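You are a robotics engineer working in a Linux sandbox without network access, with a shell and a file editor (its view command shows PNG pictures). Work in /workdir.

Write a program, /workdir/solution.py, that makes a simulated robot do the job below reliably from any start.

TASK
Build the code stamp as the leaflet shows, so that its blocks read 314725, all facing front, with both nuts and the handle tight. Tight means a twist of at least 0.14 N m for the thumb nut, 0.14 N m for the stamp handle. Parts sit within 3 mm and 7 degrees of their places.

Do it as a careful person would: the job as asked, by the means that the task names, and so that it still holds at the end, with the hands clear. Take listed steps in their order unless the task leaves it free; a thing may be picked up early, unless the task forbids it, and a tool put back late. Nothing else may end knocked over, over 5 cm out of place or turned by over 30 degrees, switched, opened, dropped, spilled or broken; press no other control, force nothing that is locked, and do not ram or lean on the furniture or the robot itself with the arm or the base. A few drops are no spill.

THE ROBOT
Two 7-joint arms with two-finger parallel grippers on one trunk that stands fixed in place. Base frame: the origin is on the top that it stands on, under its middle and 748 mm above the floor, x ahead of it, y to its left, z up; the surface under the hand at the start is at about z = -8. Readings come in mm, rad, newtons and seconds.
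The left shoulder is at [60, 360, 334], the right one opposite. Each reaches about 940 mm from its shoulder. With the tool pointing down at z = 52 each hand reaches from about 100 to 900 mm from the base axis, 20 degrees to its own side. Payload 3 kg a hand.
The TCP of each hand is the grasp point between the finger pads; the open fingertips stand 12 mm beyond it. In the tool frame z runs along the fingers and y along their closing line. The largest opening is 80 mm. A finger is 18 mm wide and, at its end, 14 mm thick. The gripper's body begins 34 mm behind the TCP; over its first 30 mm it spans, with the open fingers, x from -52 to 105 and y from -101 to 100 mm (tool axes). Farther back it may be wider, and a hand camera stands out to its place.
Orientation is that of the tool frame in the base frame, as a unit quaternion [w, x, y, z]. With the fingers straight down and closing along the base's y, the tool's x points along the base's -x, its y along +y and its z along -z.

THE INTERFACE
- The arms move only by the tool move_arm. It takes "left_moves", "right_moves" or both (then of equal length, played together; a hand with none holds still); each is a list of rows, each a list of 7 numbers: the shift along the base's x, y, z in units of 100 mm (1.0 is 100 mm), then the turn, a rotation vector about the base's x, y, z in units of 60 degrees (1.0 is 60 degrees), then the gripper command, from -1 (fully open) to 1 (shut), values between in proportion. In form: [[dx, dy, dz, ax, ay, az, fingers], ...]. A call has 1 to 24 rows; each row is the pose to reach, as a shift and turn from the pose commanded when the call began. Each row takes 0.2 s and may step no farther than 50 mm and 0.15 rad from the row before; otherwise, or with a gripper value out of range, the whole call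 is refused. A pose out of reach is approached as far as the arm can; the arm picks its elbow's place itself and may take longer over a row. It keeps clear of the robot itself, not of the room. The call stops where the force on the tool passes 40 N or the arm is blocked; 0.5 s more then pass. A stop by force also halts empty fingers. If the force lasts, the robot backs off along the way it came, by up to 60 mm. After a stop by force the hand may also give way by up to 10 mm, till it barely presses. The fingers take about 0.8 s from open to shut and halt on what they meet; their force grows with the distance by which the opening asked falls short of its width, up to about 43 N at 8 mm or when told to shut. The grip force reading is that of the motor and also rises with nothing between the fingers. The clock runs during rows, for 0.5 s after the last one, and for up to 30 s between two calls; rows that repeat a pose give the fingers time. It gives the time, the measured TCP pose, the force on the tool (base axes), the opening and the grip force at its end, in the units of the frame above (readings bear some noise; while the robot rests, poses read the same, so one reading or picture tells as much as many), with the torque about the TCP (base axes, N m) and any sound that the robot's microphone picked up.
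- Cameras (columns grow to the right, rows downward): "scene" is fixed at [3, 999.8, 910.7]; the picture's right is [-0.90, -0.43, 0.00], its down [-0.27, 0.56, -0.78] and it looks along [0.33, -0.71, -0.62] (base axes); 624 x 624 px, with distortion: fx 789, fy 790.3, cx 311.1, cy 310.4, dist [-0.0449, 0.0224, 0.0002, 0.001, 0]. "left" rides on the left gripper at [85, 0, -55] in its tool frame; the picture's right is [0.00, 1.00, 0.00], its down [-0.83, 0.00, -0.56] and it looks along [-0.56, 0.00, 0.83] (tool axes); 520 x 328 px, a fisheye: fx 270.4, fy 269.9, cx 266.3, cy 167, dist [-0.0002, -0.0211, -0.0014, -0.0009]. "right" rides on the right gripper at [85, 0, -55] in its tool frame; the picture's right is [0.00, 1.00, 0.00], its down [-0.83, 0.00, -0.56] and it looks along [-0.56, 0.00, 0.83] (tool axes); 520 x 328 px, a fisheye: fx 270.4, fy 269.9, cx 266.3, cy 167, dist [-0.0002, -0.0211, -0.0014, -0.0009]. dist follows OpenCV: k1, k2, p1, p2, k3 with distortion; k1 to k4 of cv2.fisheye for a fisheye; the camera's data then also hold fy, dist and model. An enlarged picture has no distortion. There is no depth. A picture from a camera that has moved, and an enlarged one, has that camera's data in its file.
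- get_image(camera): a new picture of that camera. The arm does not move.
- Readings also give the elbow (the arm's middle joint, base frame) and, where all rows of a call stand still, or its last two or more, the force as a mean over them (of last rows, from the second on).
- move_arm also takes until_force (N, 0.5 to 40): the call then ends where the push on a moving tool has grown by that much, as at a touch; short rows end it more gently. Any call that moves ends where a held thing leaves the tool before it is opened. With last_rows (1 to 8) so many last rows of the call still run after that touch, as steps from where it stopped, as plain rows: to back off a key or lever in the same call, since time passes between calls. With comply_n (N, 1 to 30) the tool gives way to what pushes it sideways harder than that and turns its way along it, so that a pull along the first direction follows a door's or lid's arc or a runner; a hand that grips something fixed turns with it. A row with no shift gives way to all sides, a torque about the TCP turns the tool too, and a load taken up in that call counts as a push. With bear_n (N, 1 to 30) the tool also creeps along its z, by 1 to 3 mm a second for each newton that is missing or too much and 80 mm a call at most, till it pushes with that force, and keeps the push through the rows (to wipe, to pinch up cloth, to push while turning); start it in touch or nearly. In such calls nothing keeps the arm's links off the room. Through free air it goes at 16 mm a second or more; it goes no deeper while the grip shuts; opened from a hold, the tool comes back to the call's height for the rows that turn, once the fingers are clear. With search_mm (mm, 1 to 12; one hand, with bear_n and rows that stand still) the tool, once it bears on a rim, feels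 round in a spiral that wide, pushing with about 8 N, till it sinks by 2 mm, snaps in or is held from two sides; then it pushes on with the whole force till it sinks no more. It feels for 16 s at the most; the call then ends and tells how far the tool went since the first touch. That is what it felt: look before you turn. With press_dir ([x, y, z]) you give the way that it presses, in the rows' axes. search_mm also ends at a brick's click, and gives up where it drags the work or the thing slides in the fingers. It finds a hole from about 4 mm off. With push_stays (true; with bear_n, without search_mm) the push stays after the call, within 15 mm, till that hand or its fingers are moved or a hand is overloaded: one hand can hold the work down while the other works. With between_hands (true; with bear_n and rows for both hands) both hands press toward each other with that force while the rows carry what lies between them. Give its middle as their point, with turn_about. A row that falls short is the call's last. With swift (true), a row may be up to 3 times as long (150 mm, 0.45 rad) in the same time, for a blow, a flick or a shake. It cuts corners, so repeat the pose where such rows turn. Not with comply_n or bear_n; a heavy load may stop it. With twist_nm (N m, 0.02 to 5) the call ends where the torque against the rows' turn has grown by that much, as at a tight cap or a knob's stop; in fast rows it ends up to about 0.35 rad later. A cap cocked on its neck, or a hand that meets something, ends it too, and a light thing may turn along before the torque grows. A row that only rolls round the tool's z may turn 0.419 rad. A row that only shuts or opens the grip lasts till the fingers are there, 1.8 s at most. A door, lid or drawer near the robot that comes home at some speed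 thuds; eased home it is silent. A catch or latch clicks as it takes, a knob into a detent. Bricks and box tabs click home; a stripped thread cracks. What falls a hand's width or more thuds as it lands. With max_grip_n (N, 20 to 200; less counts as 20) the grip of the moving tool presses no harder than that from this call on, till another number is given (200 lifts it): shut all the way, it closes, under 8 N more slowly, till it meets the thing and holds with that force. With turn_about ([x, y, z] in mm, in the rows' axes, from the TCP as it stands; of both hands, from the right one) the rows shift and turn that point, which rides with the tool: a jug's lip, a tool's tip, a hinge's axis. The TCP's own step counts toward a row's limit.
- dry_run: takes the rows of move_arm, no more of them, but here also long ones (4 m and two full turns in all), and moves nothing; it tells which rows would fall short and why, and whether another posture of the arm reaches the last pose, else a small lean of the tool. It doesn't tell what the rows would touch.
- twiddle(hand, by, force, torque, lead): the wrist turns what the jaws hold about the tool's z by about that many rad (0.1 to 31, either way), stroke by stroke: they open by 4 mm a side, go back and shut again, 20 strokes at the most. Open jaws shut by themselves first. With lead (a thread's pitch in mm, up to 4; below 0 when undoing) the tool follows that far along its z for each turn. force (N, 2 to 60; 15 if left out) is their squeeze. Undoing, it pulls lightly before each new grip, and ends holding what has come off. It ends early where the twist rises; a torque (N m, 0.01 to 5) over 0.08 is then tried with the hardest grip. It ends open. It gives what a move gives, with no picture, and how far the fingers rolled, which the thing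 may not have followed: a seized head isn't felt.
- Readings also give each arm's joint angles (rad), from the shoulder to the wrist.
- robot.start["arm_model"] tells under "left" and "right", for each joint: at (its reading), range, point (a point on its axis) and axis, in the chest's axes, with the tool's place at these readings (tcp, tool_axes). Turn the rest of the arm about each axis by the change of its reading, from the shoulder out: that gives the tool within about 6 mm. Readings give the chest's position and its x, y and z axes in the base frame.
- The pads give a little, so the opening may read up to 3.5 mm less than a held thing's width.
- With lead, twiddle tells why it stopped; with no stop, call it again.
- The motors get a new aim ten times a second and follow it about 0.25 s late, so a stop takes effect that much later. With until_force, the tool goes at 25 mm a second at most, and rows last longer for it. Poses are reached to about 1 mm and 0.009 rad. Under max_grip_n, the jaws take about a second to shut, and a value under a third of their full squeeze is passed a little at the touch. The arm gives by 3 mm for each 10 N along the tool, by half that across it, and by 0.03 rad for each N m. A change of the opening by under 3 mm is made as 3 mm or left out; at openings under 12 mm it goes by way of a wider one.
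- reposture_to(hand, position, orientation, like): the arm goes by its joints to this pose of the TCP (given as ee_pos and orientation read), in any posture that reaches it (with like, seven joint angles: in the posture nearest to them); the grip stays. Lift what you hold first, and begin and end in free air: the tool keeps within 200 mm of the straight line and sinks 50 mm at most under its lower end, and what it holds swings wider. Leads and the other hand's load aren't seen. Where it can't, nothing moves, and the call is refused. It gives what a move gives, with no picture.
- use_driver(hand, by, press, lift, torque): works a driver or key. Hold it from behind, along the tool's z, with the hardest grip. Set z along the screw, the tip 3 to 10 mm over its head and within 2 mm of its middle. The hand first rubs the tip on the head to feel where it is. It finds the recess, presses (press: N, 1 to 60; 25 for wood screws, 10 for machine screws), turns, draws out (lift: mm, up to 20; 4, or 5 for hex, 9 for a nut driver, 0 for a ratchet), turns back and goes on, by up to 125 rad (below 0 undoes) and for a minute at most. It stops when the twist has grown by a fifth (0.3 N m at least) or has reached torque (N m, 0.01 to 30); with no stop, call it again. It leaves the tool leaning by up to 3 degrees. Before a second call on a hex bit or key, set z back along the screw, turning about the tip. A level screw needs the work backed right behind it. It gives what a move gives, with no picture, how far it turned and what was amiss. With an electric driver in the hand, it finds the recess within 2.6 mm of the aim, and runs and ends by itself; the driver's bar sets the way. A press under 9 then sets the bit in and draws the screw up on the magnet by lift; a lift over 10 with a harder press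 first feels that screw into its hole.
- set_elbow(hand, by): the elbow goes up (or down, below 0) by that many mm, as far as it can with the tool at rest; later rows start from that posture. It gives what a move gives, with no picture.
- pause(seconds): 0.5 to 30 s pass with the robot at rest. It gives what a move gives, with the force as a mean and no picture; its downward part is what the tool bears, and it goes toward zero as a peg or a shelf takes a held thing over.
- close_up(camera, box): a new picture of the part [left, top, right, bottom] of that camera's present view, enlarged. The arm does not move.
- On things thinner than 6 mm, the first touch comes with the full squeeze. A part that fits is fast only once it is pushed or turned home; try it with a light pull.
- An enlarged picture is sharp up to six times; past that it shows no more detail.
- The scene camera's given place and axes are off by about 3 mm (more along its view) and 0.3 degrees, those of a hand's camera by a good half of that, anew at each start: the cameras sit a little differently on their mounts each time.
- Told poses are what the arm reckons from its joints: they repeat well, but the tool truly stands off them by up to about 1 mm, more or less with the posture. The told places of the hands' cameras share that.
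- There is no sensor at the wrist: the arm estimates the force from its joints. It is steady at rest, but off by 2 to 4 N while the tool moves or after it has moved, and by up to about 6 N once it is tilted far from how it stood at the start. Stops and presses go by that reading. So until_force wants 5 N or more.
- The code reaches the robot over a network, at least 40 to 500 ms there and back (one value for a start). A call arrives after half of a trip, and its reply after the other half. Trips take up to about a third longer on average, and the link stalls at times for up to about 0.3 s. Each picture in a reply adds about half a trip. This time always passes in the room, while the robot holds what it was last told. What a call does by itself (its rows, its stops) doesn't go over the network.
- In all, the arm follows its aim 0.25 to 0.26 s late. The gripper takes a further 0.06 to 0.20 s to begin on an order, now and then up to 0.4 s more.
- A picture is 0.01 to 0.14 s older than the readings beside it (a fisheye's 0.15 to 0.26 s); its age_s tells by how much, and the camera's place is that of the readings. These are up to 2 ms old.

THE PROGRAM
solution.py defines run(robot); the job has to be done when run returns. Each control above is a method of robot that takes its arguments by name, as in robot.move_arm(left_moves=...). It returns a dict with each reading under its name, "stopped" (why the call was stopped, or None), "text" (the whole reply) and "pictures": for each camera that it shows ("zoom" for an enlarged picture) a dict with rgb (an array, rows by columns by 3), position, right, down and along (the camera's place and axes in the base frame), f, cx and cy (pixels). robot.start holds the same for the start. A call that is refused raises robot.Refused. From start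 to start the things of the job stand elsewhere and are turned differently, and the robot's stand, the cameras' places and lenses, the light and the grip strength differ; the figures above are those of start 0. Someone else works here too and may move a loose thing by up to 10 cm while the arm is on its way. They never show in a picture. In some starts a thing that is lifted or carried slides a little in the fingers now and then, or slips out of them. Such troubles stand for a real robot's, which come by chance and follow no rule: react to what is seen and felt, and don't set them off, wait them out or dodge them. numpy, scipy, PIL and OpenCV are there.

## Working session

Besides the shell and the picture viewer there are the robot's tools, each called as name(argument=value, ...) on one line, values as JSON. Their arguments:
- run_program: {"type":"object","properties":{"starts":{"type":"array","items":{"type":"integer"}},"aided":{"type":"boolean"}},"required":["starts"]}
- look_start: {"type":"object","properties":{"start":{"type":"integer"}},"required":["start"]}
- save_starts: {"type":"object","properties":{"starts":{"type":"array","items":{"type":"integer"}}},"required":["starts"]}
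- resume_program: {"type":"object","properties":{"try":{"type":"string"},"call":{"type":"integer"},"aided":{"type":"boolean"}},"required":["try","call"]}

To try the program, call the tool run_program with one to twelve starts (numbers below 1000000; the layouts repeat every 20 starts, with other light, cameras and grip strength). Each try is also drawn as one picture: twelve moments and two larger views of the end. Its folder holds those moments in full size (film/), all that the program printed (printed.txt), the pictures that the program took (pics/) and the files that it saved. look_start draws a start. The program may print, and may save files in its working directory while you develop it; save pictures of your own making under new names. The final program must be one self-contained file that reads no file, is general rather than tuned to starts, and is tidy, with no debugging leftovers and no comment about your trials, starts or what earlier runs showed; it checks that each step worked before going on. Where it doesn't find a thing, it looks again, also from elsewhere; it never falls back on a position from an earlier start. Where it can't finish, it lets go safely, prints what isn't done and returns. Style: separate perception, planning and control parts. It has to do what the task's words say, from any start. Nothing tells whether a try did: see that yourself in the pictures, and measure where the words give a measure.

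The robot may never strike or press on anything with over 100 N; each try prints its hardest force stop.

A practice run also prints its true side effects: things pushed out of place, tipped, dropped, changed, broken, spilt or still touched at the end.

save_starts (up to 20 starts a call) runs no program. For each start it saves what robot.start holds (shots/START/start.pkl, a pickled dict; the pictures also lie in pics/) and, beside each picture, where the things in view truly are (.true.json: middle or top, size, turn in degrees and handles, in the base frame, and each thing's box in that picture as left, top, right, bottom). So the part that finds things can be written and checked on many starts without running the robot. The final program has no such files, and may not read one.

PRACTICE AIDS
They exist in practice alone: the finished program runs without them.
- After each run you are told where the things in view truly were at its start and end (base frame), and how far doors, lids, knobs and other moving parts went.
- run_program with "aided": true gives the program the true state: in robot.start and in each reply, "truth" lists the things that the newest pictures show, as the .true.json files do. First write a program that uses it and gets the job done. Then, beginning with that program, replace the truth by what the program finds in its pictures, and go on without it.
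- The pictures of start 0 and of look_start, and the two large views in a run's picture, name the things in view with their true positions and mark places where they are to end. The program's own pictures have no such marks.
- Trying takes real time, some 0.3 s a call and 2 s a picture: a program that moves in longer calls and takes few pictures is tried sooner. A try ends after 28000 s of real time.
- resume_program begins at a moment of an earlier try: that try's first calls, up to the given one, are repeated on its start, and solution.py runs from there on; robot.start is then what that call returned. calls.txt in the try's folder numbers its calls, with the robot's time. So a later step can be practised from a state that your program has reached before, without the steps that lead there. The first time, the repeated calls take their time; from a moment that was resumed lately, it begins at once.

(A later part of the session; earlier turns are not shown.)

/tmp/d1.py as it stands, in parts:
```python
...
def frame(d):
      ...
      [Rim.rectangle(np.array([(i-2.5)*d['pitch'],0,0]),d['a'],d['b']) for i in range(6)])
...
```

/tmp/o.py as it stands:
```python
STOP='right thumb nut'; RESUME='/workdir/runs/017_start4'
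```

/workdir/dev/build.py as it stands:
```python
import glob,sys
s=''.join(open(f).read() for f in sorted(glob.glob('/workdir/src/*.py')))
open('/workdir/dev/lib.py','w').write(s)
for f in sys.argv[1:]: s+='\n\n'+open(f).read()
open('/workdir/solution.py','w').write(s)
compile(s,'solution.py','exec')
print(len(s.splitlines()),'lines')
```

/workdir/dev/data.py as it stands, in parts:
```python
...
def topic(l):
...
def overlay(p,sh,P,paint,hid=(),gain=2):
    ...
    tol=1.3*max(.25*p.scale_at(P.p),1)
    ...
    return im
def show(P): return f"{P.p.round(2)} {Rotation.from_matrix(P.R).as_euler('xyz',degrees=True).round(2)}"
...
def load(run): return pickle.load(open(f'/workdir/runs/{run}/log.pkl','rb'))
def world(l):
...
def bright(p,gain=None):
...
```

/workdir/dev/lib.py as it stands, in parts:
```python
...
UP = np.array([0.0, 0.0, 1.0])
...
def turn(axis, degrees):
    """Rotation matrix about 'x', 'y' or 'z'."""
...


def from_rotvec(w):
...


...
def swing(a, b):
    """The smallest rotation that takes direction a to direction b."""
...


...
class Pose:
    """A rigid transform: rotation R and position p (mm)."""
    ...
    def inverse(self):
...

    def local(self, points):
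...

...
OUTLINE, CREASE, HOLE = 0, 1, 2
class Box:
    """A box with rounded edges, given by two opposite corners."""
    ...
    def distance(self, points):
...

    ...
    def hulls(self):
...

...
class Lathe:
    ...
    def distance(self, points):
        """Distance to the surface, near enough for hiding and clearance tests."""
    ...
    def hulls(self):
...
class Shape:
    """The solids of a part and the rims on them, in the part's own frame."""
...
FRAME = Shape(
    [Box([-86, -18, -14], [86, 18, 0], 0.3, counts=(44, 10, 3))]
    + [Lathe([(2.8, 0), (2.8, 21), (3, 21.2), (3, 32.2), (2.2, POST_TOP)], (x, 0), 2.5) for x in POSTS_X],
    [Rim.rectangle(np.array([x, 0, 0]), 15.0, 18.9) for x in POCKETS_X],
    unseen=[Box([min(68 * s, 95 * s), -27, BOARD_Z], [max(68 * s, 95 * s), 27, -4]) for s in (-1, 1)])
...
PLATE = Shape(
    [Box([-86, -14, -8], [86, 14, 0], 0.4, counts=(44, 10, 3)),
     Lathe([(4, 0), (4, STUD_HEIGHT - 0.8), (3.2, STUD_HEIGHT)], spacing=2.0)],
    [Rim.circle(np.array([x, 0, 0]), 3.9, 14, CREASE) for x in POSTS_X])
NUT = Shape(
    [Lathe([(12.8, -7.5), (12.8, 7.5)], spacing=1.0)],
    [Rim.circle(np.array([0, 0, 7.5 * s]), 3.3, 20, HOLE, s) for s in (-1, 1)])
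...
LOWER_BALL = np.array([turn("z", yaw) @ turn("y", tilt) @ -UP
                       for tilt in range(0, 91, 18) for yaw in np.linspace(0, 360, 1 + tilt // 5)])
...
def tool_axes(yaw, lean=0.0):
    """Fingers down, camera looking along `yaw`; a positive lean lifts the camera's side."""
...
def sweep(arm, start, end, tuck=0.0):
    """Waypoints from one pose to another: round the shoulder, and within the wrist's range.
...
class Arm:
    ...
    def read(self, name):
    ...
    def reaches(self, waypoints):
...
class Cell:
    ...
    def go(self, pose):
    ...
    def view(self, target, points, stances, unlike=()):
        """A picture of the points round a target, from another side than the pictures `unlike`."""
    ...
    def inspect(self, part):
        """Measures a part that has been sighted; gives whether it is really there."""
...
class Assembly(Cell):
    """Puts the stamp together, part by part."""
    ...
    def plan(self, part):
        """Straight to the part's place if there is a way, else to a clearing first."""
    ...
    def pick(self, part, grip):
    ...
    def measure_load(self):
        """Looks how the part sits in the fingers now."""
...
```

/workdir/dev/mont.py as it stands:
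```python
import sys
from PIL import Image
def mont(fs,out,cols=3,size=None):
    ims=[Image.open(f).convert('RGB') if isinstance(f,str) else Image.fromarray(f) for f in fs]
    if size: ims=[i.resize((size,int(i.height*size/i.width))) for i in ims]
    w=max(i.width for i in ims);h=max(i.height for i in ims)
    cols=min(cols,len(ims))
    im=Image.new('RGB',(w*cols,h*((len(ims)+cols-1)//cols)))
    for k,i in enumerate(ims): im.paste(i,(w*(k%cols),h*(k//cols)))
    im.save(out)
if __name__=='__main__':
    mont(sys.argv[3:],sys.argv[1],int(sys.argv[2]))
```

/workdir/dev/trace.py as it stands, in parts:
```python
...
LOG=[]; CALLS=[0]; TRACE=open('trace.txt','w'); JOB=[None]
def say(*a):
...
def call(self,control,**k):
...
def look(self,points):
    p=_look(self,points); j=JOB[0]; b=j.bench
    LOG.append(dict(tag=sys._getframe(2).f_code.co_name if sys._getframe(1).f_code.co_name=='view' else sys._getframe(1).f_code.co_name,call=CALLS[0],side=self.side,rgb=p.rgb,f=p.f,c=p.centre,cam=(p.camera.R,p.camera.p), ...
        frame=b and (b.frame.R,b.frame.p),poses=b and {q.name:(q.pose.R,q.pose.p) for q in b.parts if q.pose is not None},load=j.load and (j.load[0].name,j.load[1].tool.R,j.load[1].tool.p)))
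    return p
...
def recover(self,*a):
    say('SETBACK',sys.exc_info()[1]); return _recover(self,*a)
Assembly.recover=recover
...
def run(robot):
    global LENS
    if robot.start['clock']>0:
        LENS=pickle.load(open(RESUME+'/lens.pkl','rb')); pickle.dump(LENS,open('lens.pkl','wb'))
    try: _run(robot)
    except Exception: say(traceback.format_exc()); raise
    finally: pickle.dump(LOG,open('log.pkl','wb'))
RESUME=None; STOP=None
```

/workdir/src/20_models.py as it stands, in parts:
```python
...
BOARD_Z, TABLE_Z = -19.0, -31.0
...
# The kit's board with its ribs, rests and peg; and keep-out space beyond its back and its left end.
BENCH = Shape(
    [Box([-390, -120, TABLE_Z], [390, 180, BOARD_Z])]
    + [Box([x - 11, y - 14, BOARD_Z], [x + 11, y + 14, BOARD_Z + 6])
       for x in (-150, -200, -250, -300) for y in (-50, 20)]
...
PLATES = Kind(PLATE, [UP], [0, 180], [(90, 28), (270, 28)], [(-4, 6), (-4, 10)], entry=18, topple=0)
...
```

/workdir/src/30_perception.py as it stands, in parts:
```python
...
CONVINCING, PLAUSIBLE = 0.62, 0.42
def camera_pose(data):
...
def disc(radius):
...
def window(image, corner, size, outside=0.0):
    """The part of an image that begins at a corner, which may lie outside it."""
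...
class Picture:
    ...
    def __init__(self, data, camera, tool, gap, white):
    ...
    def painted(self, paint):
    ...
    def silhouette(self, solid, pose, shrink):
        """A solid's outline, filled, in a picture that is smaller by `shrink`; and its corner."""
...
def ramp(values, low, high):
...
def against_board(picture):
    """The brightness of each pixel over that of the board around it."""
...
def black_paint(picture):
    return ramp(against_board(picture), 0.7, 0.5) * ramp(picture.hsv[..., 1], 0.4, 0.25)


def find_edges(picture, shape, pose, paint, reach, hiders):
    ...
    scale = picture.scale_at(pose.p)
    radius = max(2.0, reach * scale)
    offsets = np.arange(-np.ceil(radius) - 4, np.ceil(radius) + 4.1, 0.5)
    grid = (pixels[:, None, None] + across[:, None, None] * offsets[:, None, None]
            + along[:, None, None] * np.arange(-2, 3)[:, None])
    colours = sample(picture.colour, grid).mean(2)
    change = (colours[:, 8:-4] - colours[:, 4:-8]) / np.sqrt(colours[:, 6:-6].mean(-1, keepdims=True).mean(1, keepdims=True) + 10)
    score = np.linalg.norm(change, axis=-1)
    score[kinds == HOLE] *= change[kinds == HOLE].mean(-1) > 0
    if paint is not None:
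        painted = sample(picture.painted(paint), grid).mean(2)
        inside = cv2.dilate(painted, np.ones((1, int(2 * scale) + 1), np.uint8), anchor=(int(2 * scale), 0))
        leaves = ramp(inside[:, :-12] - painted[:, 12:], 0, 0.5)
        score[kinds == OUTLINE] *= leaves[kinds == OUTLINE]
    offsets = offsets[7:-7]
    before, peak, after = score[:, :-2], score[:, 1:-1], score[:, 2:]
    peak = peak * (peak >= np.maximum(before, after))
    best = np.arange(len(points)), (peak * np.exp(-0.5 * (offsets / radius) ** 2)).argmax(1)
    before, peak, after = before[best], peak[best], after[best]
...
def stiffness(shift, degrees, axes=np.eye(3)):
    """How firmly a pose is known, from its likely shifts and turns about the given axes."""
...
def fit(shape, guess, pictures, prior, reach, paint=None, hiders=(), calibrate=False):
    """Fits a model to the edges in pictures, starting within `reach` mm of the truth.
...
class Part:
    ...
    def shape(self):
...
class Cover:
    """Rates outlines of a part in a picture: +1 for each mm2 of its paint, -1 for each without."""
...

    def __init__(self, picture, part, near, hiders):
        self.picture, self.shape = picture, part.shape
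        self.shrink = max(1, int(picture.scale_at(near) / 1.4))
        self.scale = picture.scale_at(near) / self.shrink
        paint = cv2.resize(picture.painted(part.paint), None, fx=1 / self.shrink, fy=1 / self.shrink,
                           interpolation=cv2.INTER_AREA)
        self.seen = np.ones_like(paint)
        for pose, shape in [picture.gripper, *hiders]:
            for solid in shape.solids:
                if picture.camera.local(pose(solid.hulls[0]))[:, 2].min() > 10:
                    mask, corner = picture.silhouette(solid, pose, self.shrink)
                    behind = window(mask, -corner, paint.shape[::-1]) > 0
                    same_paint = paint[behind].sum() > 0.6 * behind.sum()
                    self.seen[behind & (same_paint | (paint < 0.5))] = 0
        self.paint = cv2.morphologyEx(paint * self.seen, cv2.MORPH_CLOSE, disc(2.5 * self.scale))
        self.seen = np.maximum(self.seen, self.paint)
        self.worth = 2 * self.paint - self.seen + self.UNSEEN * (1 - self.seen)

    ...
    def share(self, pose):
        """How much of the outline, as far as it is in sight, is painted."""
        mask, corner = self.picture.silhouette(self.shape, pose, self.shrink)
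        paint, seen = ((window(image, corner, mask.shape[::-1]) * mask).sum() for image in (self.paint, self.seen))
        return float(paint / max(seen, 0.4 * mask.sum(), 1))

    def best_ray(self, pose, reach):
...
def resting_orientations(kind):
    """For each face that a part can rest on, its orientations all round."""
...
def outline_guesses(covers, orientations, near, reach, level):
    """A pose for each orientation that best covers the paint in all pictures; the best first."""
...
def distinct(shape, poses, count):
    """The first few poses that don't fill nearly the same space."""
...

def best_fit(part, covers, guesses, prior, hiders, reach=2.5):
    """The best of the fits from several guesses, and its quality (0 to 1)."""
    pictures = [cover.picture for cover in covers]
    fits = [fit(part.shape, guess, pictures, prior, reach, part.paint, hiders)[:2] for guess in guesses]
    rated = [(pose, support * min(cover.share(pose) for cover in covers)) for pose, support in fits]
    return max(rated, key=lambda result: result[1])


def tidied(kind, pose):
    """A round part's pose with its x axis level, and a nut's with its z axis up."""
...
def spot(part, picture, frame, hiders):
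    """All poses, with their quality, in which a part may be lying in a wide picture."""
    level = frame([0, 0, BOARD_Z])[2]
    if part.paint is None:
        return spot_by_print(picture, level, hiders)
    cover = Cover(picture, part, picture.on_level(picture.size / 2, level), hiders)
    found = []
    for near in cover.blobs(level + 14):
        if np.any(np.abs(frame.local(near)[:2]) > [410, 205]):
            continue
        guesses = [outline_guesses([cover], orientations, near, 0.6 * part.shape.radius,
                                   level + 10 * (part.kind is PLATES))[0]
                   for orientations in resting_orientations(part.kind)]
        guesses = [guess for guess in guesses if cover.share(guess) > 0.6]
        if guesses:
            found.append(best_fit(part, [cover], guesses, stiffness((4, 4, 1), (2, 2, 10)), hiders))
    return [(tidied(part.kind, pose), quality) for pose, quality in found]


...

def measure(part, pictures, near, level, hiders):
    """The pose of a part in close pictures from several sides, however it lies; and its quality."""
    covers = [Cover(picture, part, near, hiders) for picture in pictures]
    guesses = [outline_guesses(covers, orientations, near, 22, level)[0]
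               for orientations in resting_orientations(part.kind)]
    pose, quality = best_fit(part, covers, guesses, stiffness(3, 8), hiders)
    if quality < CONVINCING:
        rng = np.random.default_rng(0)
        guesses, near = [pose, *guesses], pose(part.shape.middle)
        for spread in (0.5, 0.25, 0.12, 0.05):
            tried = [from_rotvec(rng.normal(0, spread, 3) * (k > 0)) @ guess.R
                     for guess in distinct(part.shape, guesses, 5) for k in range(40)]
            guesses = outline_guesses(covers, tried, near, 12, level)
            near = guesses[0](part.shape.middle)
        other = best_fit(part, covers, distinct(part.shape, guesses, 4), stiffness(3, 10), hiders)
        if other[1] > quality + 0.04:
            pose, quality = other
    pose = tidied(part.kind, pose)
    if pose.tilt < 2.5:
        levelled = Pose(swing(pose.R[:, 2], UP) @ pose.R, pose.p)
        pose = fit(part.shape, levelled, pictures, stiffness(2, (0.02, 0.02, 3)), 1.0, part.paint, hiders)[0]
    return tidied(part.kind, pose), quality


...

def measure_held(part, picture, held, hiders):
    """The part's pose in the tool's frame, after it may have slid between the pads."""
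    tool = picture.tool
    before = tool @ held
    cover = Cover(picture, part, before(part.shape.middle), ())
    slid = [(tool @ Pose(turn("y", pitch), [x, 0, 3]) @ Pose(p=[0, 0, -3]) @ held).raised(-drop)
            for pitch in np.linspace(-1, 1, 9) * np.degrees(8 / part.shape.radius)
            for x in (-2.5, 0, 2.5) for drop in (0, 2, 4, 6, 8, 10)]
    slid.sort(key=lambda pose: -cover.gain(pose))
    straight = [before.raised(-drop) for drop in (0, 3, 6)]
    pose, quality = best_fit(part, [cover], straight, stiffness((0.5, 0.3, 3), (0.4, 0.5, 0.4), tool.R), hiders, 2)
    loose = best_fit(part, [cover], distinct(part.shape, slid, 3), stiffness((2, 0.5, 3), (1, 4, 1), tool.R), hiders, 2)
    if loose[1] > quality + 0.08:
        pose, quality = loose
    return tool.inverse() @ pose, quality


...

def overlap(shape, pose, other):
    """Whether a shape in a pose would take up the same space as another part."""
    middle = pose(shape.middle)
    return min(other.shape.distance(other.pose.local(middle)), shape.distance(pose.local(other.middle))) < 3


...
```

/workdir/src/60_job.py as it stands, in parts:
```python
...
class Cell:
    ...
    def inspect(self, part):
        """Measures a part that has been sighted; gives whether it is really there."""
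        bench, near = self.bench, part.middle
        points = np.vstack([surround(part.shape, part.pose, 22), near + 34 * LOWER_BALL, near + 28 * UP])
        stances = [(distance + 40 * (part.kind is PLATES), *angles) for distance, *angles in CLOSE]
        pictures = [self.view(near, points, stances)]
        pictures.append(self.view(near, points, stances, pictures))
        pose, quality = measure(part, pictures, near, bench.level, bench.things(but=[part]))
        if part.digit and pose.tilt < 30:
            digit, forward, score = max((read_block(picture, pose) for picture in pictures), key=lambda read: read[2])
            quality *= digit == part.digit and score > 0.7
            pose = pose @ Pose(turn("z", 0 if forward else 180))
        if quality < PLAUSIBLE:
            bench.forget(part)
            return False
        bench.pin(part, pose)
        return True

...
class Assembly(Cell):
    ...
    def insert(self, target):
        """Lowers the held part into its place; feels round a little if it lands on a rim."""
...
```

View /tmp/m.png

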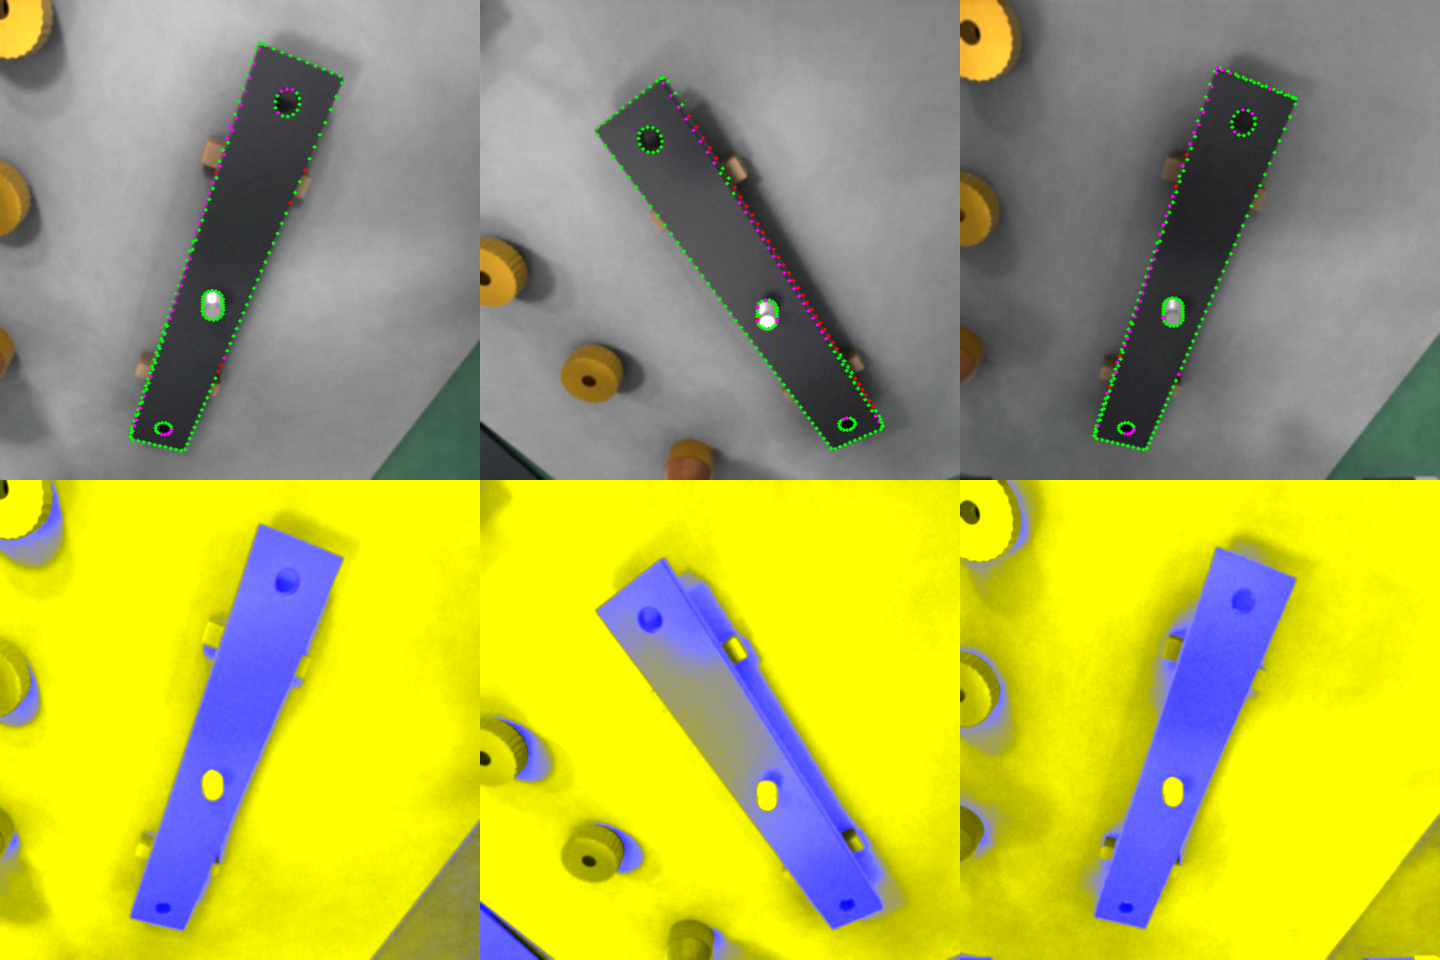

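```bash
cd /workdir && python3 - <<'E'
s=open('/workdir/src/30_perception.py').read()
s=s.replace("ramp(against_board(picture), 0.7, 0.5)","ramp(against_board(picture), 0.82, 0.64)")
s=s.replace('''    fits = [fit(part.shape, guess, pictures, prior, reach, part.paint, hiders)[:2] for guess in guesses]
''','''    reach = max(reach, part.shape.radius / 15)
    paint = None if part.paint is black_paint else part.paint    # shadows are black too
    fits = [fit(part.shape, guess, pictures, prior, reach, paint, hiders)[:2] for guess in guesses]
''')
s=s.replace('''def overlap(shape''','''def XXoverlap(shape''').replace("XXoverlap","overlap")
s=s.replace('''    def __init__(self, picture, part, near, hiders):
        self.picture''','''    def __init__(self, picture, part, near, hiders, floor=-np.inf):
        """Hiders that stay under the height `floor` are left out."""
        self.picture''')
s=s.replace('''                if picture.camera.local(pose(solid.hulls[0]))[:, 2].min() > 10:
''','''                corners = pose(np.vstack(solid.hulls))
                if picture.camera.local(corners)[:, 2].min() > 10 and corners[:, 2].max() > floor:
''')
a=s.index('def measure(part'); b=s.index('def measure_held')
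s=s[:a]+'''def cover_round(picture, part, pose, hiders):
    """A cover for a part that is thought to be near a pose."""
    return Cover(picture, part, pose(part.shape.middle), hiders, pose(part.shape.corners)[:, 2].min() + 2)


def measure(part, pictures, sighting, level, hiders):
    """The pose of a part in close pictures from several sides, however it lies; and its quality."""
    covers = [cover_round(picture, part, sighting, hiders) for picture in pictures]
    near = sighting(part.shape.middle)
    guesses = [sighting] + [outline_guesses(covers, orientations, near, 22, level)[0]
                            for orientations in resting_orientations(part.kind)]
    pose, quality = best_fit(part, covers, guesses, stiffness(3, 8), hiders)
    if quality < CONVINCING:
        rng = np.random.default_rng(0)
        guesses, near = [pose, *guesses], pose(part.shape.middle)
        for spread in (0.5, 0.25, 0.12, 0.05):
            tried = [from_rotvec(rng.normal(0, spread, 3) * (k > 0)) @ guess.R
                     for guess in distinct(part.shape, guesses, 5) for k in range(40)]
            guesses = outline_guesses(covers, tried, near, 12, level)
            near = guesses[0](part.shape.middle)
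        other = best_fit(part, covers, distinct(part.shape, guesses, 4), stiffness(3, 10), hiders)
        if other[1] > quality + 0.04:
            pose, quality = other
    pose = tidied(part.kind, pose)
    if pose.tilt < 8:
        levelled = Pose(swing(pose.R[:, 2], UP) @ pose.R, pose.p)
        other = best_fit(part, covers, [levelled], stiffness(2, (0.02, 0.02, 3)), hiders, 1.5)
        if other[1] > quality - 0.06:
            pose, quality = other
    return tidied(part.kind, pose), quality


def remeasure(part, picture, pose, hiders):
    """The pose of a part that is thought to be within a few mm of a pose; and its quality."""
    return best_fit(part, [cover_round(picture, part, pose, hiders)], [pose], stiffness((2, 2, 1), 2), hiders, 3)


'''+s[b:]
open('/workdir/src/30_perception.py','w').write(s)
s=open('/workdir/src/60_job.py').read()
s=s.replace("measure(part, pictures, near, bench.level","measure(part, pictures, part.pose, bench.level")
open('/workdir/src/60_job.py','w').write(s)
s=open('/workdir/dev/trace.py').read()
s=s.replace("    LOG.append(dict(tag=","""    fr=sys._getframe(1)
    while fr and 'part' not in fr.f_locals: fr=fr.f_back
    LOG.append(dict(part=fr and fr.f_locals['part'].name,fitted=b and [q.name for q in b.fitted],tag=""")
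s=s.replace("    say('SETBACK',sys.exc_info()[1]); return","    say('SETBACK',sys.exc_info()[1]); NSET[0]+=1\n    if NSET[0]>MAXSET: raise SystemExit\n    return")
s=s.replace("    except Exception: say","    except SystemExit: print('dev stop')\n    except Exception: say")
s=s.replace("RESUME=None; STOP=None","RESUME=None; STOP=None; MAXSET=8; NSET=[0]")
open('/workdir/dev/trace.py','w').write(s)
E
echo "STOP='right thumb nut'; RESUME='/workdir/runs/017_start4'; MAXSET=0" > /tmp/o.py; python3 dev/build.py dev/trace.py /tmp/o.py; python3 - <<'E'
import sys,time; sys.path.insert(0,'dev')
from data import *
for run,prs in (('018_start4',[(0,1)]),('019_start4',[(0,1),(3,4),(9,10),(18,19)])):
  L=load(run)
  for pr in prs:
    F,parts,things=world(L[pr[0]]); pl=parts['back plate']; t=time.time()
    P,q=measure(pl,[topic(L[k]) for k in pr],pl.pose,F.p[2]-19,things('back plate')); print(pr,show(F.inverse()@P),round(q,2),round(time.time()-t,1))
for k in (5,8):
    F,parts,things=world(L[k]); pl=parts['back plate']; P,q=remeasure(pl,topic(L[k]),pl.pose,things('back plate')); print(k,show(F.inverse()@P),round(q,2))
l=L[7]; F,parts,things=world(l);H=Pose(*l['load'][1:]).inverse(); H2,q=measure_held(pl,topic(l),H,things()); print(show(H.inverse()@H2),q)
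for run,ks in (('017_start4',(5,10,11)),('019_start4',(2,11,15,17,21))):
  L=load(run)
  for k in ks:
    F,parts,things=world(L[k]); print(k,[(F.local(P.p).round().astype(int).tolist(),round(q,2)) for P,q in spot(pl,topic(L[k]),F,[(F,FRAME)])])
E
```

```text
1830 lines
(0, 1) [230.12  48.33  -1.24] [  0.07   0.01 179.84] 0.85 1.1
(0, 1) [230.15  48.33  -1.09] [  0.07   0.01 179.89] 0.79 2.1
(3, 4) [230.07  48.27  -1.56] [  0.07   0.01 179.88] 0.84 2.1
(9, 10) [-0.68 -0.21 23.04] [  -5.1     0.02 -179.94] 0.78 2.5
(18, 19) [ 262.78 -150.43  -19.01] [ 32.69  -0.07 174.96] 0.44 5.1
5 [230.    48.16  -1.21] [ -0.24  -0.02 179.84] 0.93
8 [-1.09  0.06 22.41] [  -0.01    0.49 -179.94] 0.82
[ 0.15 -0.32 -0.3 ] [ 0.02 -0.2  -0.05] 0.709223075554921
5 [([99, 180, -1], 0.08), ([258, -145, -1], 0.67), ([230, 50, -1], 0.69)]
10 [([-18, -179, -1], 0.28), ([222, 50, -1], 0.71), ([-134, -21, -1], 0.51), ([-136, -21, -1], 0.51)]
11 [([-62, 4, -1], 0.31), ([-61, 5, -2], 0.34), ([-76, 4, -1], 0.4), ([-111, 13, -1], 0.33), ([-92, 5, -1], 0.33), ([-390, -76, -1], 0.3)]
2 [([142, -138, -1], 0.26), ([215, 48, -2], 0.56)]
11 [([154, -138, -1], 0.27)]
15 [([154, -138, -1], 0.21), ([257, -146, -1], 0.54)]
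17 [([129, -130, -1], 0.29), ([123, -174, -1], 0.14), ([260, -141, -1], 0.61)]
21 []
```

```bash
cd /workdir && python3 - <<'E'
s=open('/workdir/src/30_perception.py').read()
s=s.replace('''    reach = max(reach, part.shape.radius / 15)
    paint = None if part.paint is black_paint else part.paint    # shadows are black too
    fits = [fit(part.shape, guess, pictures, prior, reach, paint, hiders)[:2] for guess in guesses]
''','''    reach = reach or max(2.5, part.shape.radius / 15)
    fits = [fit(part.shape, guess, pictures, prior, reach, part.paint, hiders)[:2] for guess in guesses]
''').replace("prior, hiders, reach=2.5):","prior, hiders, reach=None):")
s=s.replace('''        """How much of the outline, as far as it is in sight, is painted."""
        mask, corner = self.picture.silhouette(self.shape, pose, self.shrink)
        paint, seen = ((window(image, corner, mask.shape[::-1]) * mask).sum() for image in (self.paint, self.seen))
        return float(paint / max(seen, 0.4 * mask.sum(), 1))
''','''        """How far the outline is painted, where it is in sight, and a ring round it isn't."""
        mask, corner = self.picture.silhouette(self.shape, pose, self.shrink)
        pad = int(12 * self.scale)
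        mask = np.pad(mask, pad)
        ring = cv2.dilate(mask, disc(pad)) - cv2.dilate(mask, disc(pad // 2))
        paint, seen = (window(image, corner - pad, mask.shape[::-1]) for image in (self.paint, self.seen))
        inside = (paint * mask).sum() / max((seen * mask).sum(), 0.4 * mask.sum(), 1)
        outside = (paint * ring).sum() / max(ring.sum(), 1)
        return float(inside * (1 - ramp(outside, 0.2, 0.7)))
''')
s=s.replace("if other[1] > quality - 0.06:","if other[1] > quality - 0.1:")
open('/workdir/src/30_perception.py','w').write(s)
E
python3 dev/build.py dev/trace.py /tmp/o.py; cat > /tmp/t1.py <<'E'
import sys,time; sys.path.insert(0,'dev')
from data import *
for run,prs in (('018_start4',[(0,1)]),('019_start4',[(0,1),(3,4),(9,10),(18,19)])):
  L=load(run)
  for pr in prs:
    F,parts,things=world(L[pr[0]]); pl=parts['back plate']; t=time.time()
    P,q=measure(pl,[topic(L[k]) for k in pr],pl.pose,F.p[2]-19,things('back plate')); print(pr,show(F.inverse()@P),round(q,2),round(time.time()-t,1))
for k in (5,8):
    F,parts,things=world(L[k]); pl=parts['back plate']; P,q=remeasure(pl,topic(L[k]),pl.pose,things('back plate')); print(k,show(F.inverse()@P),round(q,2))
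l=L[7]; F,parts,things=world(l);H=Pose(*l['load'][1:]).inverse(); H2,q=measure_held(pl,topic(l),H,things()); print(show(H.inverse()@H2),q)
for run,ks in (('017_start4',(5,10,11)),('019_start4',(2,11,15,17,21))):
  L=load(run)
  for k in ks:
    F,parts,things=world(L[k]); print(k,[(F.local(P.p).round().astype(int).tolist(),round(q,2)) for P,q in spot(pl,topic(L[k]),F,[(F,FRAME)])])
E
python3 /tmp/t1.py
```

```text
1834 lines
(0, 1) [230.12  48.42  -1.02] [  0.07   0.01 179.92] 0.74 1.2
(0, 1) [230.15  48.38  -0.93] [  0.07   0.01 179.92] 0.59 2.4
(3, 4) [230.02  48.26  -1.44] [  0.07   0.01 179.85] 0.72 2.2
(9, 10) [-0.68 -0.24 22.98] [  -5.32    0.03 -179.94] 0.66 2.6
(18, 19) [ 264.15 -152.24  -22.51] [ 17.29  -0.12 174.96] 0.17 4.9
5 [230.    48.16  -0.86] [ -0.31  -0.25 179.83] 0.71
8 [-0.12  0.09 22.34] [   0.01    0.18 -179.91] 0.78
[ 0.15 -0.33 -0.26] [ 0.02 -0.2  -0.05] 0.5702669720613319
5 [([100, 181, -1], 0.1), ([258, -145, 0], 0.65), ([230, 50, -1], 0.68)]
10 [([223, 46, -1], 0.48), ([-137, -24, -1], 0.21), ([-139, -24, -1], 0.25)]
11 [([-63, 7, -1], 0.3), ([-63, 7, -1], 0.3), ([-82, 10, -1], 0.32), ([-111, 11, -1], 0.23), ([-92, 10, 0], 0.24)]
2 [([140, -137, -1], 0.2), ([214, 48, -1], 0.47)]
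11 [([150, -138, -1], 0.2)]
15 [([157, -139, -1], 0.18), ([257, -146, -1], 0.52)]
17 []
21 []
```

```bash
cd /workdir && python3 - <<'E'
import sys; sys.path.insert(0,'dev')
from data import *
L=load('019_start4'); out=[]
for i in (9,10):
    l=L[i];p=topic(l); F,parts,things=world(l); pl=parts['back plate']
    P=fit(PLATE,F@Pose(p=[0,0,23]),[topic(L[k]) for k in (9,10)],stiffness(2,(.02,.02,2)),1.5,pl.paint,things('back plate'))
    print(show(F.inverse()@P[0]),P[1])
    out.append(overlay(p,PLATE,P[0],pl.paint,things('back plate'),2.5))
mont(out,'/tmp/m.png',2,700)
E
```

```text
[-0.63  0.32 23.42] [ 0.   -0.    0.07] 0.5845410628019324
[-0.63  0.32 23.42] [ 0.   -0.    0.07] 0.5845410628019324
```

View /tmp/m.png

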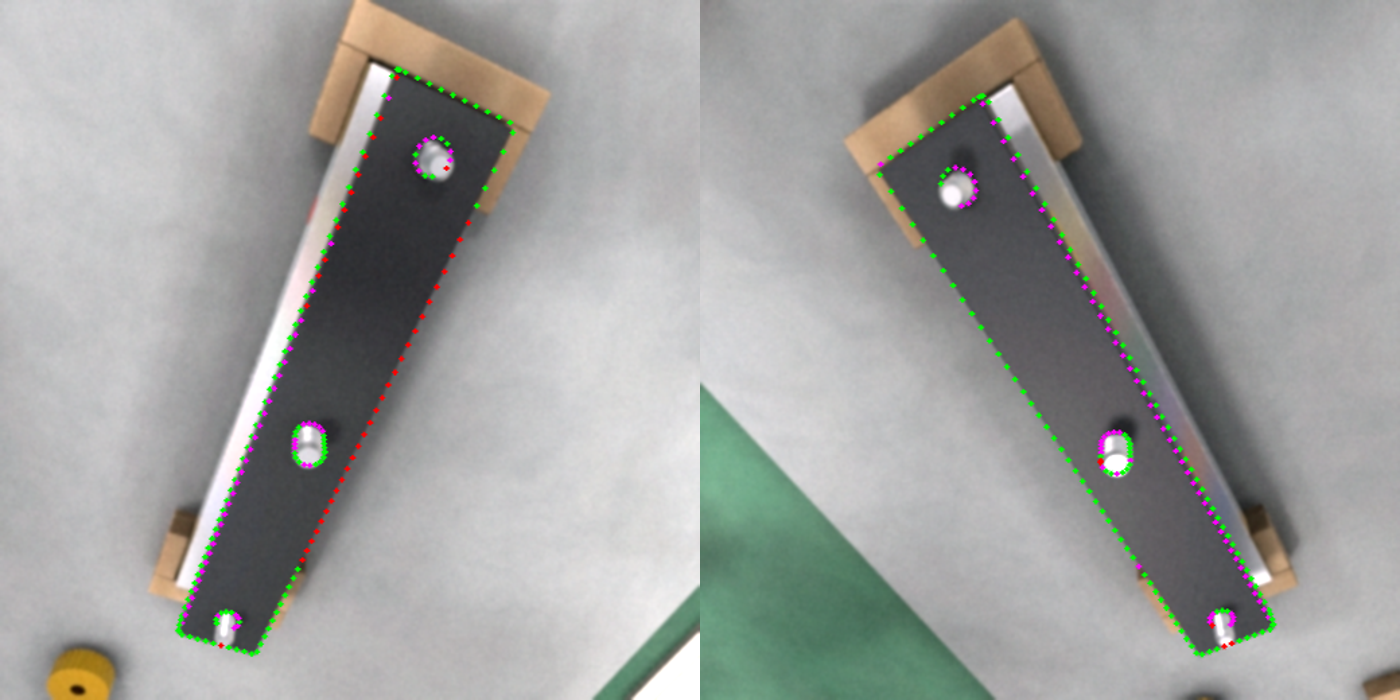

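```bash
cd /workdir && python3 - <<'E'
s=open('/workdir/src/30_perception.py').read()
s=s.replace('''    score[kinds == HOLE] *= change[kinds == HOLE].mean(-1) > 0
    if paint is not None:
''','''    dark_inside = (kinds == HOLE) | (kinds == OUTLINE) & (paint is black_paint)
    score[dark_inside] *= change[dark_inside].mean(-1) > 0
    if paint not in (None, black_paint):
''')
s=s.replace("if other[1] > quality - 0.1:","if other[1] > quality - 0.12:")
s=s.replace('''        if np.any(np.abs(frame.local(near)[:2]) > [410, 205]):
''','''        if BOARD.distance(frame.local(near) * [1, 1, 0] + UP * BOARD_Z) > (0 if part.kind is PLATES else 80):
''')
open('/workdir/src/30_perception.py','w').write(s)
s=open('/workdir/src/20_models.py').read()
s=s.replace('''BENCH = Shape(
    [Box([-390, -120, TABLE_Z], [390, 180, BOARD_Z])]
''','''BOARD = Box([-390, -120, TABLE_Z], [390, 180, BOARD_Z])
BENCH = Shape(
    [BOARD]
''')
open('/workdir/src/20_models.py','w').write(s)
s=open('/workdir/src/30_perception.py').read()
s=s.replace("+ UP * BOARD_Z) > (0 if part.kind is PLATES else 80)","+ UP * BOARD_Z) > (1 if part.kind is PLATES else 80)")
s=s.replace("[pose], stiffness((2, 2, 1), 2), hiders, 3)","[pose], stiffness((2, 2, 1), 2), hiders, 2.5)")
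open('/workdir/src/30_perception.py','w').write(s)
E
python3 dev/build.py dev/trace.py /tmp/o.py; python3 /tmp/t1.py
```

```text
1836 lines
(0, 1) [230.12  48.36  -1.27] [  0.07   0.01 179.84] 0.78 1.0
(0, 1) [230.15  48.32  -1.06] [  0.07   0.01 179.89] 0.67 2.0
(3, 4) [230.06  48.24  -1.53] [  0.07   0.01 179.86] 0.77 1.9
(9, 10) [-0.68 -0.21 23.09] [  -5.04    0.08 -179.94] 0.71 2.3
(18, 19) [ 264.2  -151.26  -20.28] [  0.07   0.03 175.01] 0.2 4.6
5 [229.99  48.16  -1.21] [ -0.25  -0.01 179.84] 0.93
8 [-1.09  0.06 22.41] [  -0.03    0.49 -179.94] 0.82
[ 0.15 -0.32 -0.3 ] [ 0.02 -0.21 -0.05] 0.6911248790495323
5 [([97, 178, -1], 0.13), ([230, 50, -1], 0.69)]
10 [([222, 50, -1], 0.7), ([-134, -24, -1], 0.21), ([-140, -24, -1], 0.26)]
11 [([-65, 7, -1], 0.36), ([-62, 7, -1], 0.35), ([-81, 9, -2], 0.35), ([-111, 11, -1], 0.28), ([-98, 8, -1], 0.3)]
2 [([215, 48, -2], 0.53)]
11 []
15 []
17 []
21 []
```

resume_program(try="017_start4", call=264)

```text
start 4: the program ran to its end; ended at 516 s after 64 calls; force stops 0; side effects: none; picture: runs/020_start4/film.png
truly, at the start (base frame, mm): number one block middle [272.0, 182.0, 25.0], turned -85.0 degrees; number two block middle [198.0, 226.0, 25.0], turned -85.0 degrees; number three block middle [280.0, 82.0, 25.0], turned -85.0 degrees; number four block middle [206.0, 126.0, 25.0], turned -85.0 degrees; number five block middle [268.0, 232.0, 25.0], turned -85.0 degrees; number seven block middle [211.0, 76.0, 25.0], turned -85.0 degrees; back plate middle [343.0, -294.0, 29.0], turned -85.0 degrees; thumb nut middle [247.0, -232.0, 17.0], turned -85.0 degrees; thumb nut middle [252.0, -292.0, 17.0], turned -85.0 degrees; stamp handle middle [258.0, -366.0, 45.0], turned -85.0 degrees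; leaflet middle [573.0, -52.0, 130.0], turned -85.0 degrees; number zero block middle [276.0, 132.0, 25.0], turned -85.0 degrees
truly, at the end (base frame, mm): number one block middle [271.0, -40.0, 27.0], turned -85.0 degrees; number three block middle [269.0, -20.0, 27.0], turned -85.0 degrees; number four block middle [272.0, -60.0, 27.0], turned -84.0 degrees; number seven block middle [275.0, -80.0, 27.0], turned -85.0 degrees; back plate middle [274.0, -70.0, 53.0], turned -85.0 degrees; thumb nut middle [274.0, 64.0, 20.0], turned 56.0 degrees; thumb nut middle [252.0, -292.0, 17.0], turned -85.0 degrees; stamp handle middle [258.0, -366.0, 45.0], turned -85.0 degrees; stamp frame middle [274.0, -69.0, 38.0], turned -85.0 degrees; stamp kit board middle [303.0, -66.0, 11.0], turned -85.0 degrees; number zero block middle [276.0, 132.0, 25.0], turned -85.0 degrees; number six block middle [202.0, 176.0, 25.0], turned -85.0 degrees; leaflet middle [573.0, -52.0, 130.0], turned -85.0 degrees; returns basket middle [326.0, 437.0, 30.0], turned -85.0 degrees; red t-shirt middle [316.0, 445.0, 34.0], its own corners (two of the hem, then the upper outer ends) [[248.0, 446.0, 3.0], [310.0, 444.0, 3.0], [358.0, 358.0, 4.0], [254.0, 502.0, 2.0]], the middle of its top edge [420.0, 430.0, 3.0], 19% lying open
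left thumb nut: it isn't seen in its place
dev stop
```

```bash
cd /workdir && cut -c1-600 runs/020_start4/trace.txt | tail -14;  tail -22 runs/020_start4/calls.txt | tr '\n' ';'; python3 - <<'E'
import sys; sys.path.insert(0,'dev')
from data import *
L=load('020_start4'); out=[bright(topic(l)) for l in L[-4:]]
mont(out,'/tmp/m.png',4,400)
E
```

```text
[288|437s]  measure_seat #3 [ 0.6 -0.1 -0. ][-0.   0.   0.3] 0.3s
[291|441s]   measure_held#4 d[0.2 0.5 0. ][ 0.  -0.3 -0.1] q0.75 gap27.3 0.9s
[294|450s]  feel short 1.9 [-0.3 -0.4  1.8] F[-0.3 -1.6  0.9] gap27.3 gf29.1 0.0s
[298|454s]   remeasure#5 [ 0.7 -0.3 22.7][  0.1   0.1 180. ] d[ 0.1 -0.3 -0.1] q0.86 0.1s
[298|454s] ===== left thumb nut
[306|462s]   measure#7 left thumb nut [159.2 -42.2 -11.4][  0.   -0.1 -95.9] q0.78 0.5s
[308|462s]  plan left final=True cost0.7 w26 pick-91.0,[0. 0. 0.] place-100.0,[ 0.  0. -0.] target[-74.    0.   30.5][   0.    0. -105.] 0.3s
[312|468s]   remeasure#8 [158.6 -42.  -10.4][ -0.7   0.2 -95.9] d[0.2 0.6 1. ] q0.69 0.1s
[318|481s]  measure_seat #9 [-0.2 -0.4  0. ][ 0.   0.  -0.4] 0.3s
[321|484s]   measure_held#10 d[-0.   5.9 -2.2][-6.5  0.1 -0.1] q0.60 gap25.1 0.5s
[323|489s]  feel short 9.7 [-0.2 -0.2  9.7] F[ 0.  -1.8  1.8] gap25.1 gf28.9 0.0s
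[324|511s] twiddle {'hand': 'left', 'by': 25, 'force': 20, 'torque': 0.22, 'lead': 1.0} the grip shut on nothing ['fingers rolled: 3.491', 'strokes: 2', 'stopped: the grip shut on nothing'] [-79.4   1.2  44.6][177.8   6.3 145. ] 0.0
[328|515s]   remeasure#11 [-73.   -3.3  36.3][  -0.6    2.4 -125. ] d[-0.7 -0.4  0.2] q0.00 0.1s
[328|515s] SETBACK it isn't seen in its place
307 463.3 s dry_run;308 463.5 s dry_run;309 464.9 s move_arm;310 467.2 s move_arm;311 468.4 s pause;312 468.6 s close_up;313 472.7 s move_arm;314 473.8 s move_arm;315 475.7 s move_arm;316 479.5 s move_arm;317 480.6 s pause;318 480.8 s close_up;319 483.0 s move_arm;320 484.1 s pause;321 484.3 s close_up;322 487.0 s move_arm;323 489.0 s move_arm;324 511.1 s twiddle;325 512.6 s move_arm;326 514.3 s move_arm;327 515.4 s pause;328 515.6 s close_up;
```

View /tmp/m.png

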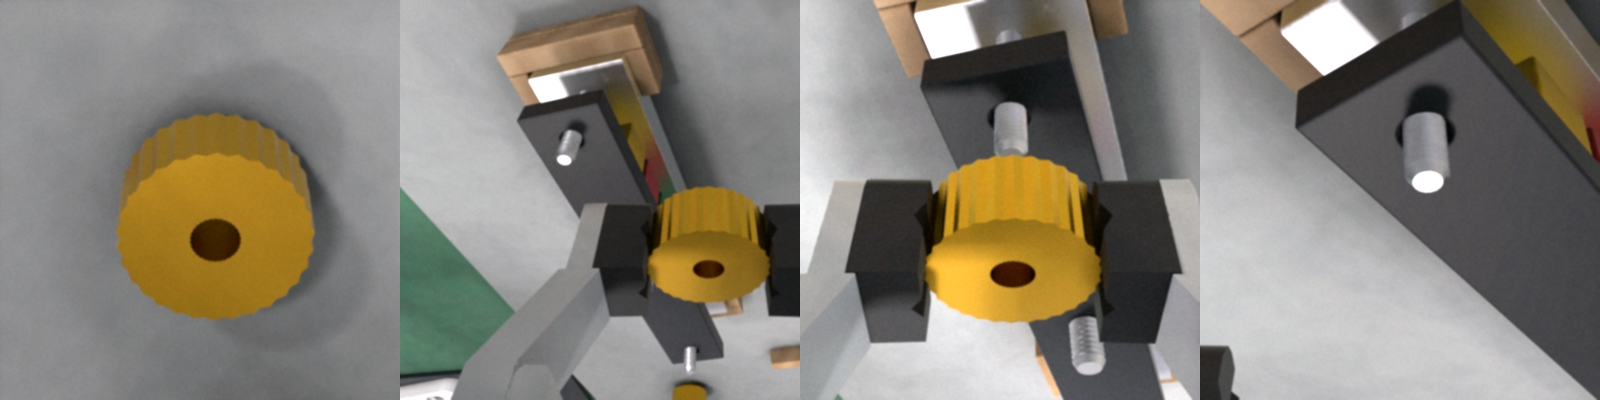

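```bash
cd /workdir && cat > /tmp/t2.py <<'E'
import sys; sys.path.insert(0,'dev')
from data import *
L=load('020_start4'); l=L[10]; p=topic(l); F,parts,things=world(l); n=parts['left thumb nut']; H=Pose(*l['load'][1:]).inverse()
print('held',show(H))
H2,q=measure_held(n,p,H,things()); print(show(H2),q)
out=[]
for P in (p.tool@H,p.tool@H2): out.append(overlay(p,NUT,P,n.paint,things()))
P,s,_=fit(NUT,p.tool@H,[p],stiffness((0.5, 0.3, 3), (0.4, 0.5, 0.4), p.tool.R),2,n.paint,things()); print(show(p.tool.inverse()@P),s)
out.append(overlay(p,NUT,P,n.paint,things()))
mont(out,'/tmp/m.png',3,520)
E
python3 /tmp/t2.py
```

```text
held [-0.23  0.01  6.96] [179.84   0.   -89.84]
[-6.16 -0.    9.22] [173.32  -0.09 -89.78] 0.6031145209615881
[ 0.   -0.16  6.73] [179.83  -0.08 -89.82] 0.5
```

View /tmp/m.png

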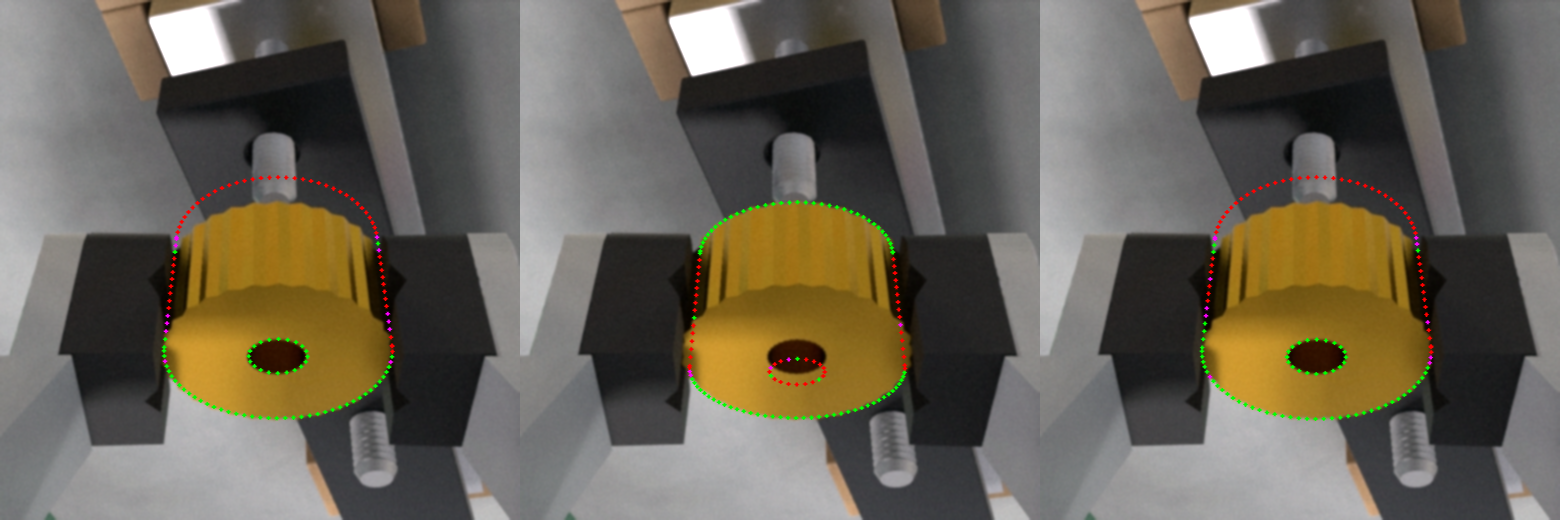

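```bash
cd /workdir && cat > /tmp/o.py <<'E'
RESUME='/workdir/runs/020_start4'
def build(self):
    b=self.bench; a=self.arm; part=b.wanted[7]
    self.inspect(part)
    t=part.middle; pts=t+24*np.vstack([LOWER_BALL,-LOWER_BALL])
    for st in ([(170,72,-25)],[(200,78,-22)],[(130,62,-20)]):
        try: self.view(t,pts,st)
        except Setback as e: say(e)
    tr=self.plan(part); self.pick(part,tr.grip)
    self.go(Pose(tool_axes(-90),b.frame([60,60,150])))
    self.measure_load()
    # side view by the other arm
    r=self.arms[1]; tgt=a.pose([0,0,7])
    self.go(Pose(tool_axes(0),[380,40,260])); tgt=a.pose([0,0,7])
    for yaw,sl in ((90,90),(70,100)):
        R=tool_axes(yaw,-50); eye=tgt+turn('z',yaw)@turn('y',-sl)@(UP*230); P=Pose(R,eye-R@r.mount.p)
        w=sweep(r,r.aim,P); say(P.p,r.reaches(w))
    d=a.link.call('get_image',camera='scene')['pictures']['scene']
    cam=camera_pose(d); l=cam.local(tgt); c=d['f']*l[:2]/l[2]+[d['cx'],d['cy']]
    z=a.link.call('close_up',camera='scene',box=[int(c[0]-25),int(c[1]-25),int(c[0]+25),int(c[1]+25)])
Assembly.build=build
E
sed -i 's/^    for yaw,sl in.*/    for yaw,sl in ():/' /tmp/o.py
python3 dev/build.py dev/trace.py /tmp/o.py
```

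```text
1856 lines
```

resume_program(try="020_start4", call=298)

```text
start 4: the program ran to its end; ended at 498 s after 36 calls; force stops 0; side effects: cs nut0 is still touched; picture: runs/021_start4/film.png
truly, at the start (base frame, mm): number one block middle [272.0, 182.0, 25.0], turned -85.0 degrees; number two block middle [198.0, 226.0, 25.0], turned -85.0 degrees; number three block middle [280.0, 82.0, 25.0], turned -85.0 degrees; number four block middle [206.0, 126.0, 25.0], turned -85.0 degrees; number five block middle [268.0, 232.0, 25.0], turned -85.0 degrees; number seven block middle [211.0, 76.0, 25.0], turned -85.0 degrees; back plate middle [343.0, -294.0, 29.0], turned -85.0 degrees; thumb nut middle [247.0, -232.0, 17.0], turned -85.0 degrees; thumb nut middle [252.0, -292.0, 17.0], turned -85.0 degrees; stamp handle middle [258.0, -366.0, 45.0], turned -85.0 degrees; leaflet middle [573.0, -52.0, 130.0], turned -85.0 degrees; number zero block middle [276.0, 132.0, 25.0], turned -85.0 degrees
truly, at the end (base frame, mm): number one block middle [271.0, -39.0, 27.0], turned -85.0 degrees; number three block middle [269.0, -20.0, 27.0], turned -85.0 degrees; number four block middle [273.0, -60.0, 27.0], turned -84.0 degrees; number seven block middle [275.0, -80.0, 27.0], turned -85.0 degrees; back plate middle [274.0, -70.0, 53.0], turned -85.0 degrees; thumb nut middle [252.0, -292.0, 17.0], turned -85.0 degrees; stamp handle middle [258.0, -366.0, 45.0], turned -85.0 degrees; number zero block middle [276.0, 132.0, 25.0], turned -85.0 degrees; leaflet middle [573.0, -52.0, 130.0], turned -85.0 degrees; stamp frame middle [274.0, -69.0, 38.0], turned -85.0 degrees; stamp kit board middle [303.0, -66.0, 11.0],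 turned -85.0 degrees; number six block middle [202.0, 176.0, 25.0], turned -85.0 degrees
The stamp is built.
```

```bash
cd /workdir && cut -c1-200 runs/021_start4/trace.txt; ls runs/021_start4/pics | tail -3; python3 - <<'E'
import sys,glob; sys.path.insert(0,'dev')
from data import *
L=load('021_start4'); out=[bright(topic(l)) for l in L[2:-2]]
out.append(cv2.imread(sorted(glob.glob('runs/021_start4/pics/*zoom*.png'))[-1])[...,::-1].copy())
mont(out,'/tmp/m.png',4,400)
E
```

```text
[307|463s]   measure#1 left thumb nut [159.3 -42.3 -11.5][  0.   -0.1 -79. ] q0.77 0.6s
[321|475s]  plan left final=True cost0.7 w26 pick-89.0,[0. 0. 0.] place-100.0,[ 0.  0. -0.] target[-74.    0.   30.5][  0.   0. -90.] 0.4s
[325|481s]   remeasure#5 [158.5 -42.1 -10.3][ -0.4   0.5 -79. ] d[0.2 0.8 1.3] q0.68 0.1s
[331|493s]   measure_held#6 d[-0.1 -0.   0.5][-0.2  0.2  0. ] q0.52 gap25.1 0.4s
378_scene.png
379_zoom.json
379_zoom.png
```

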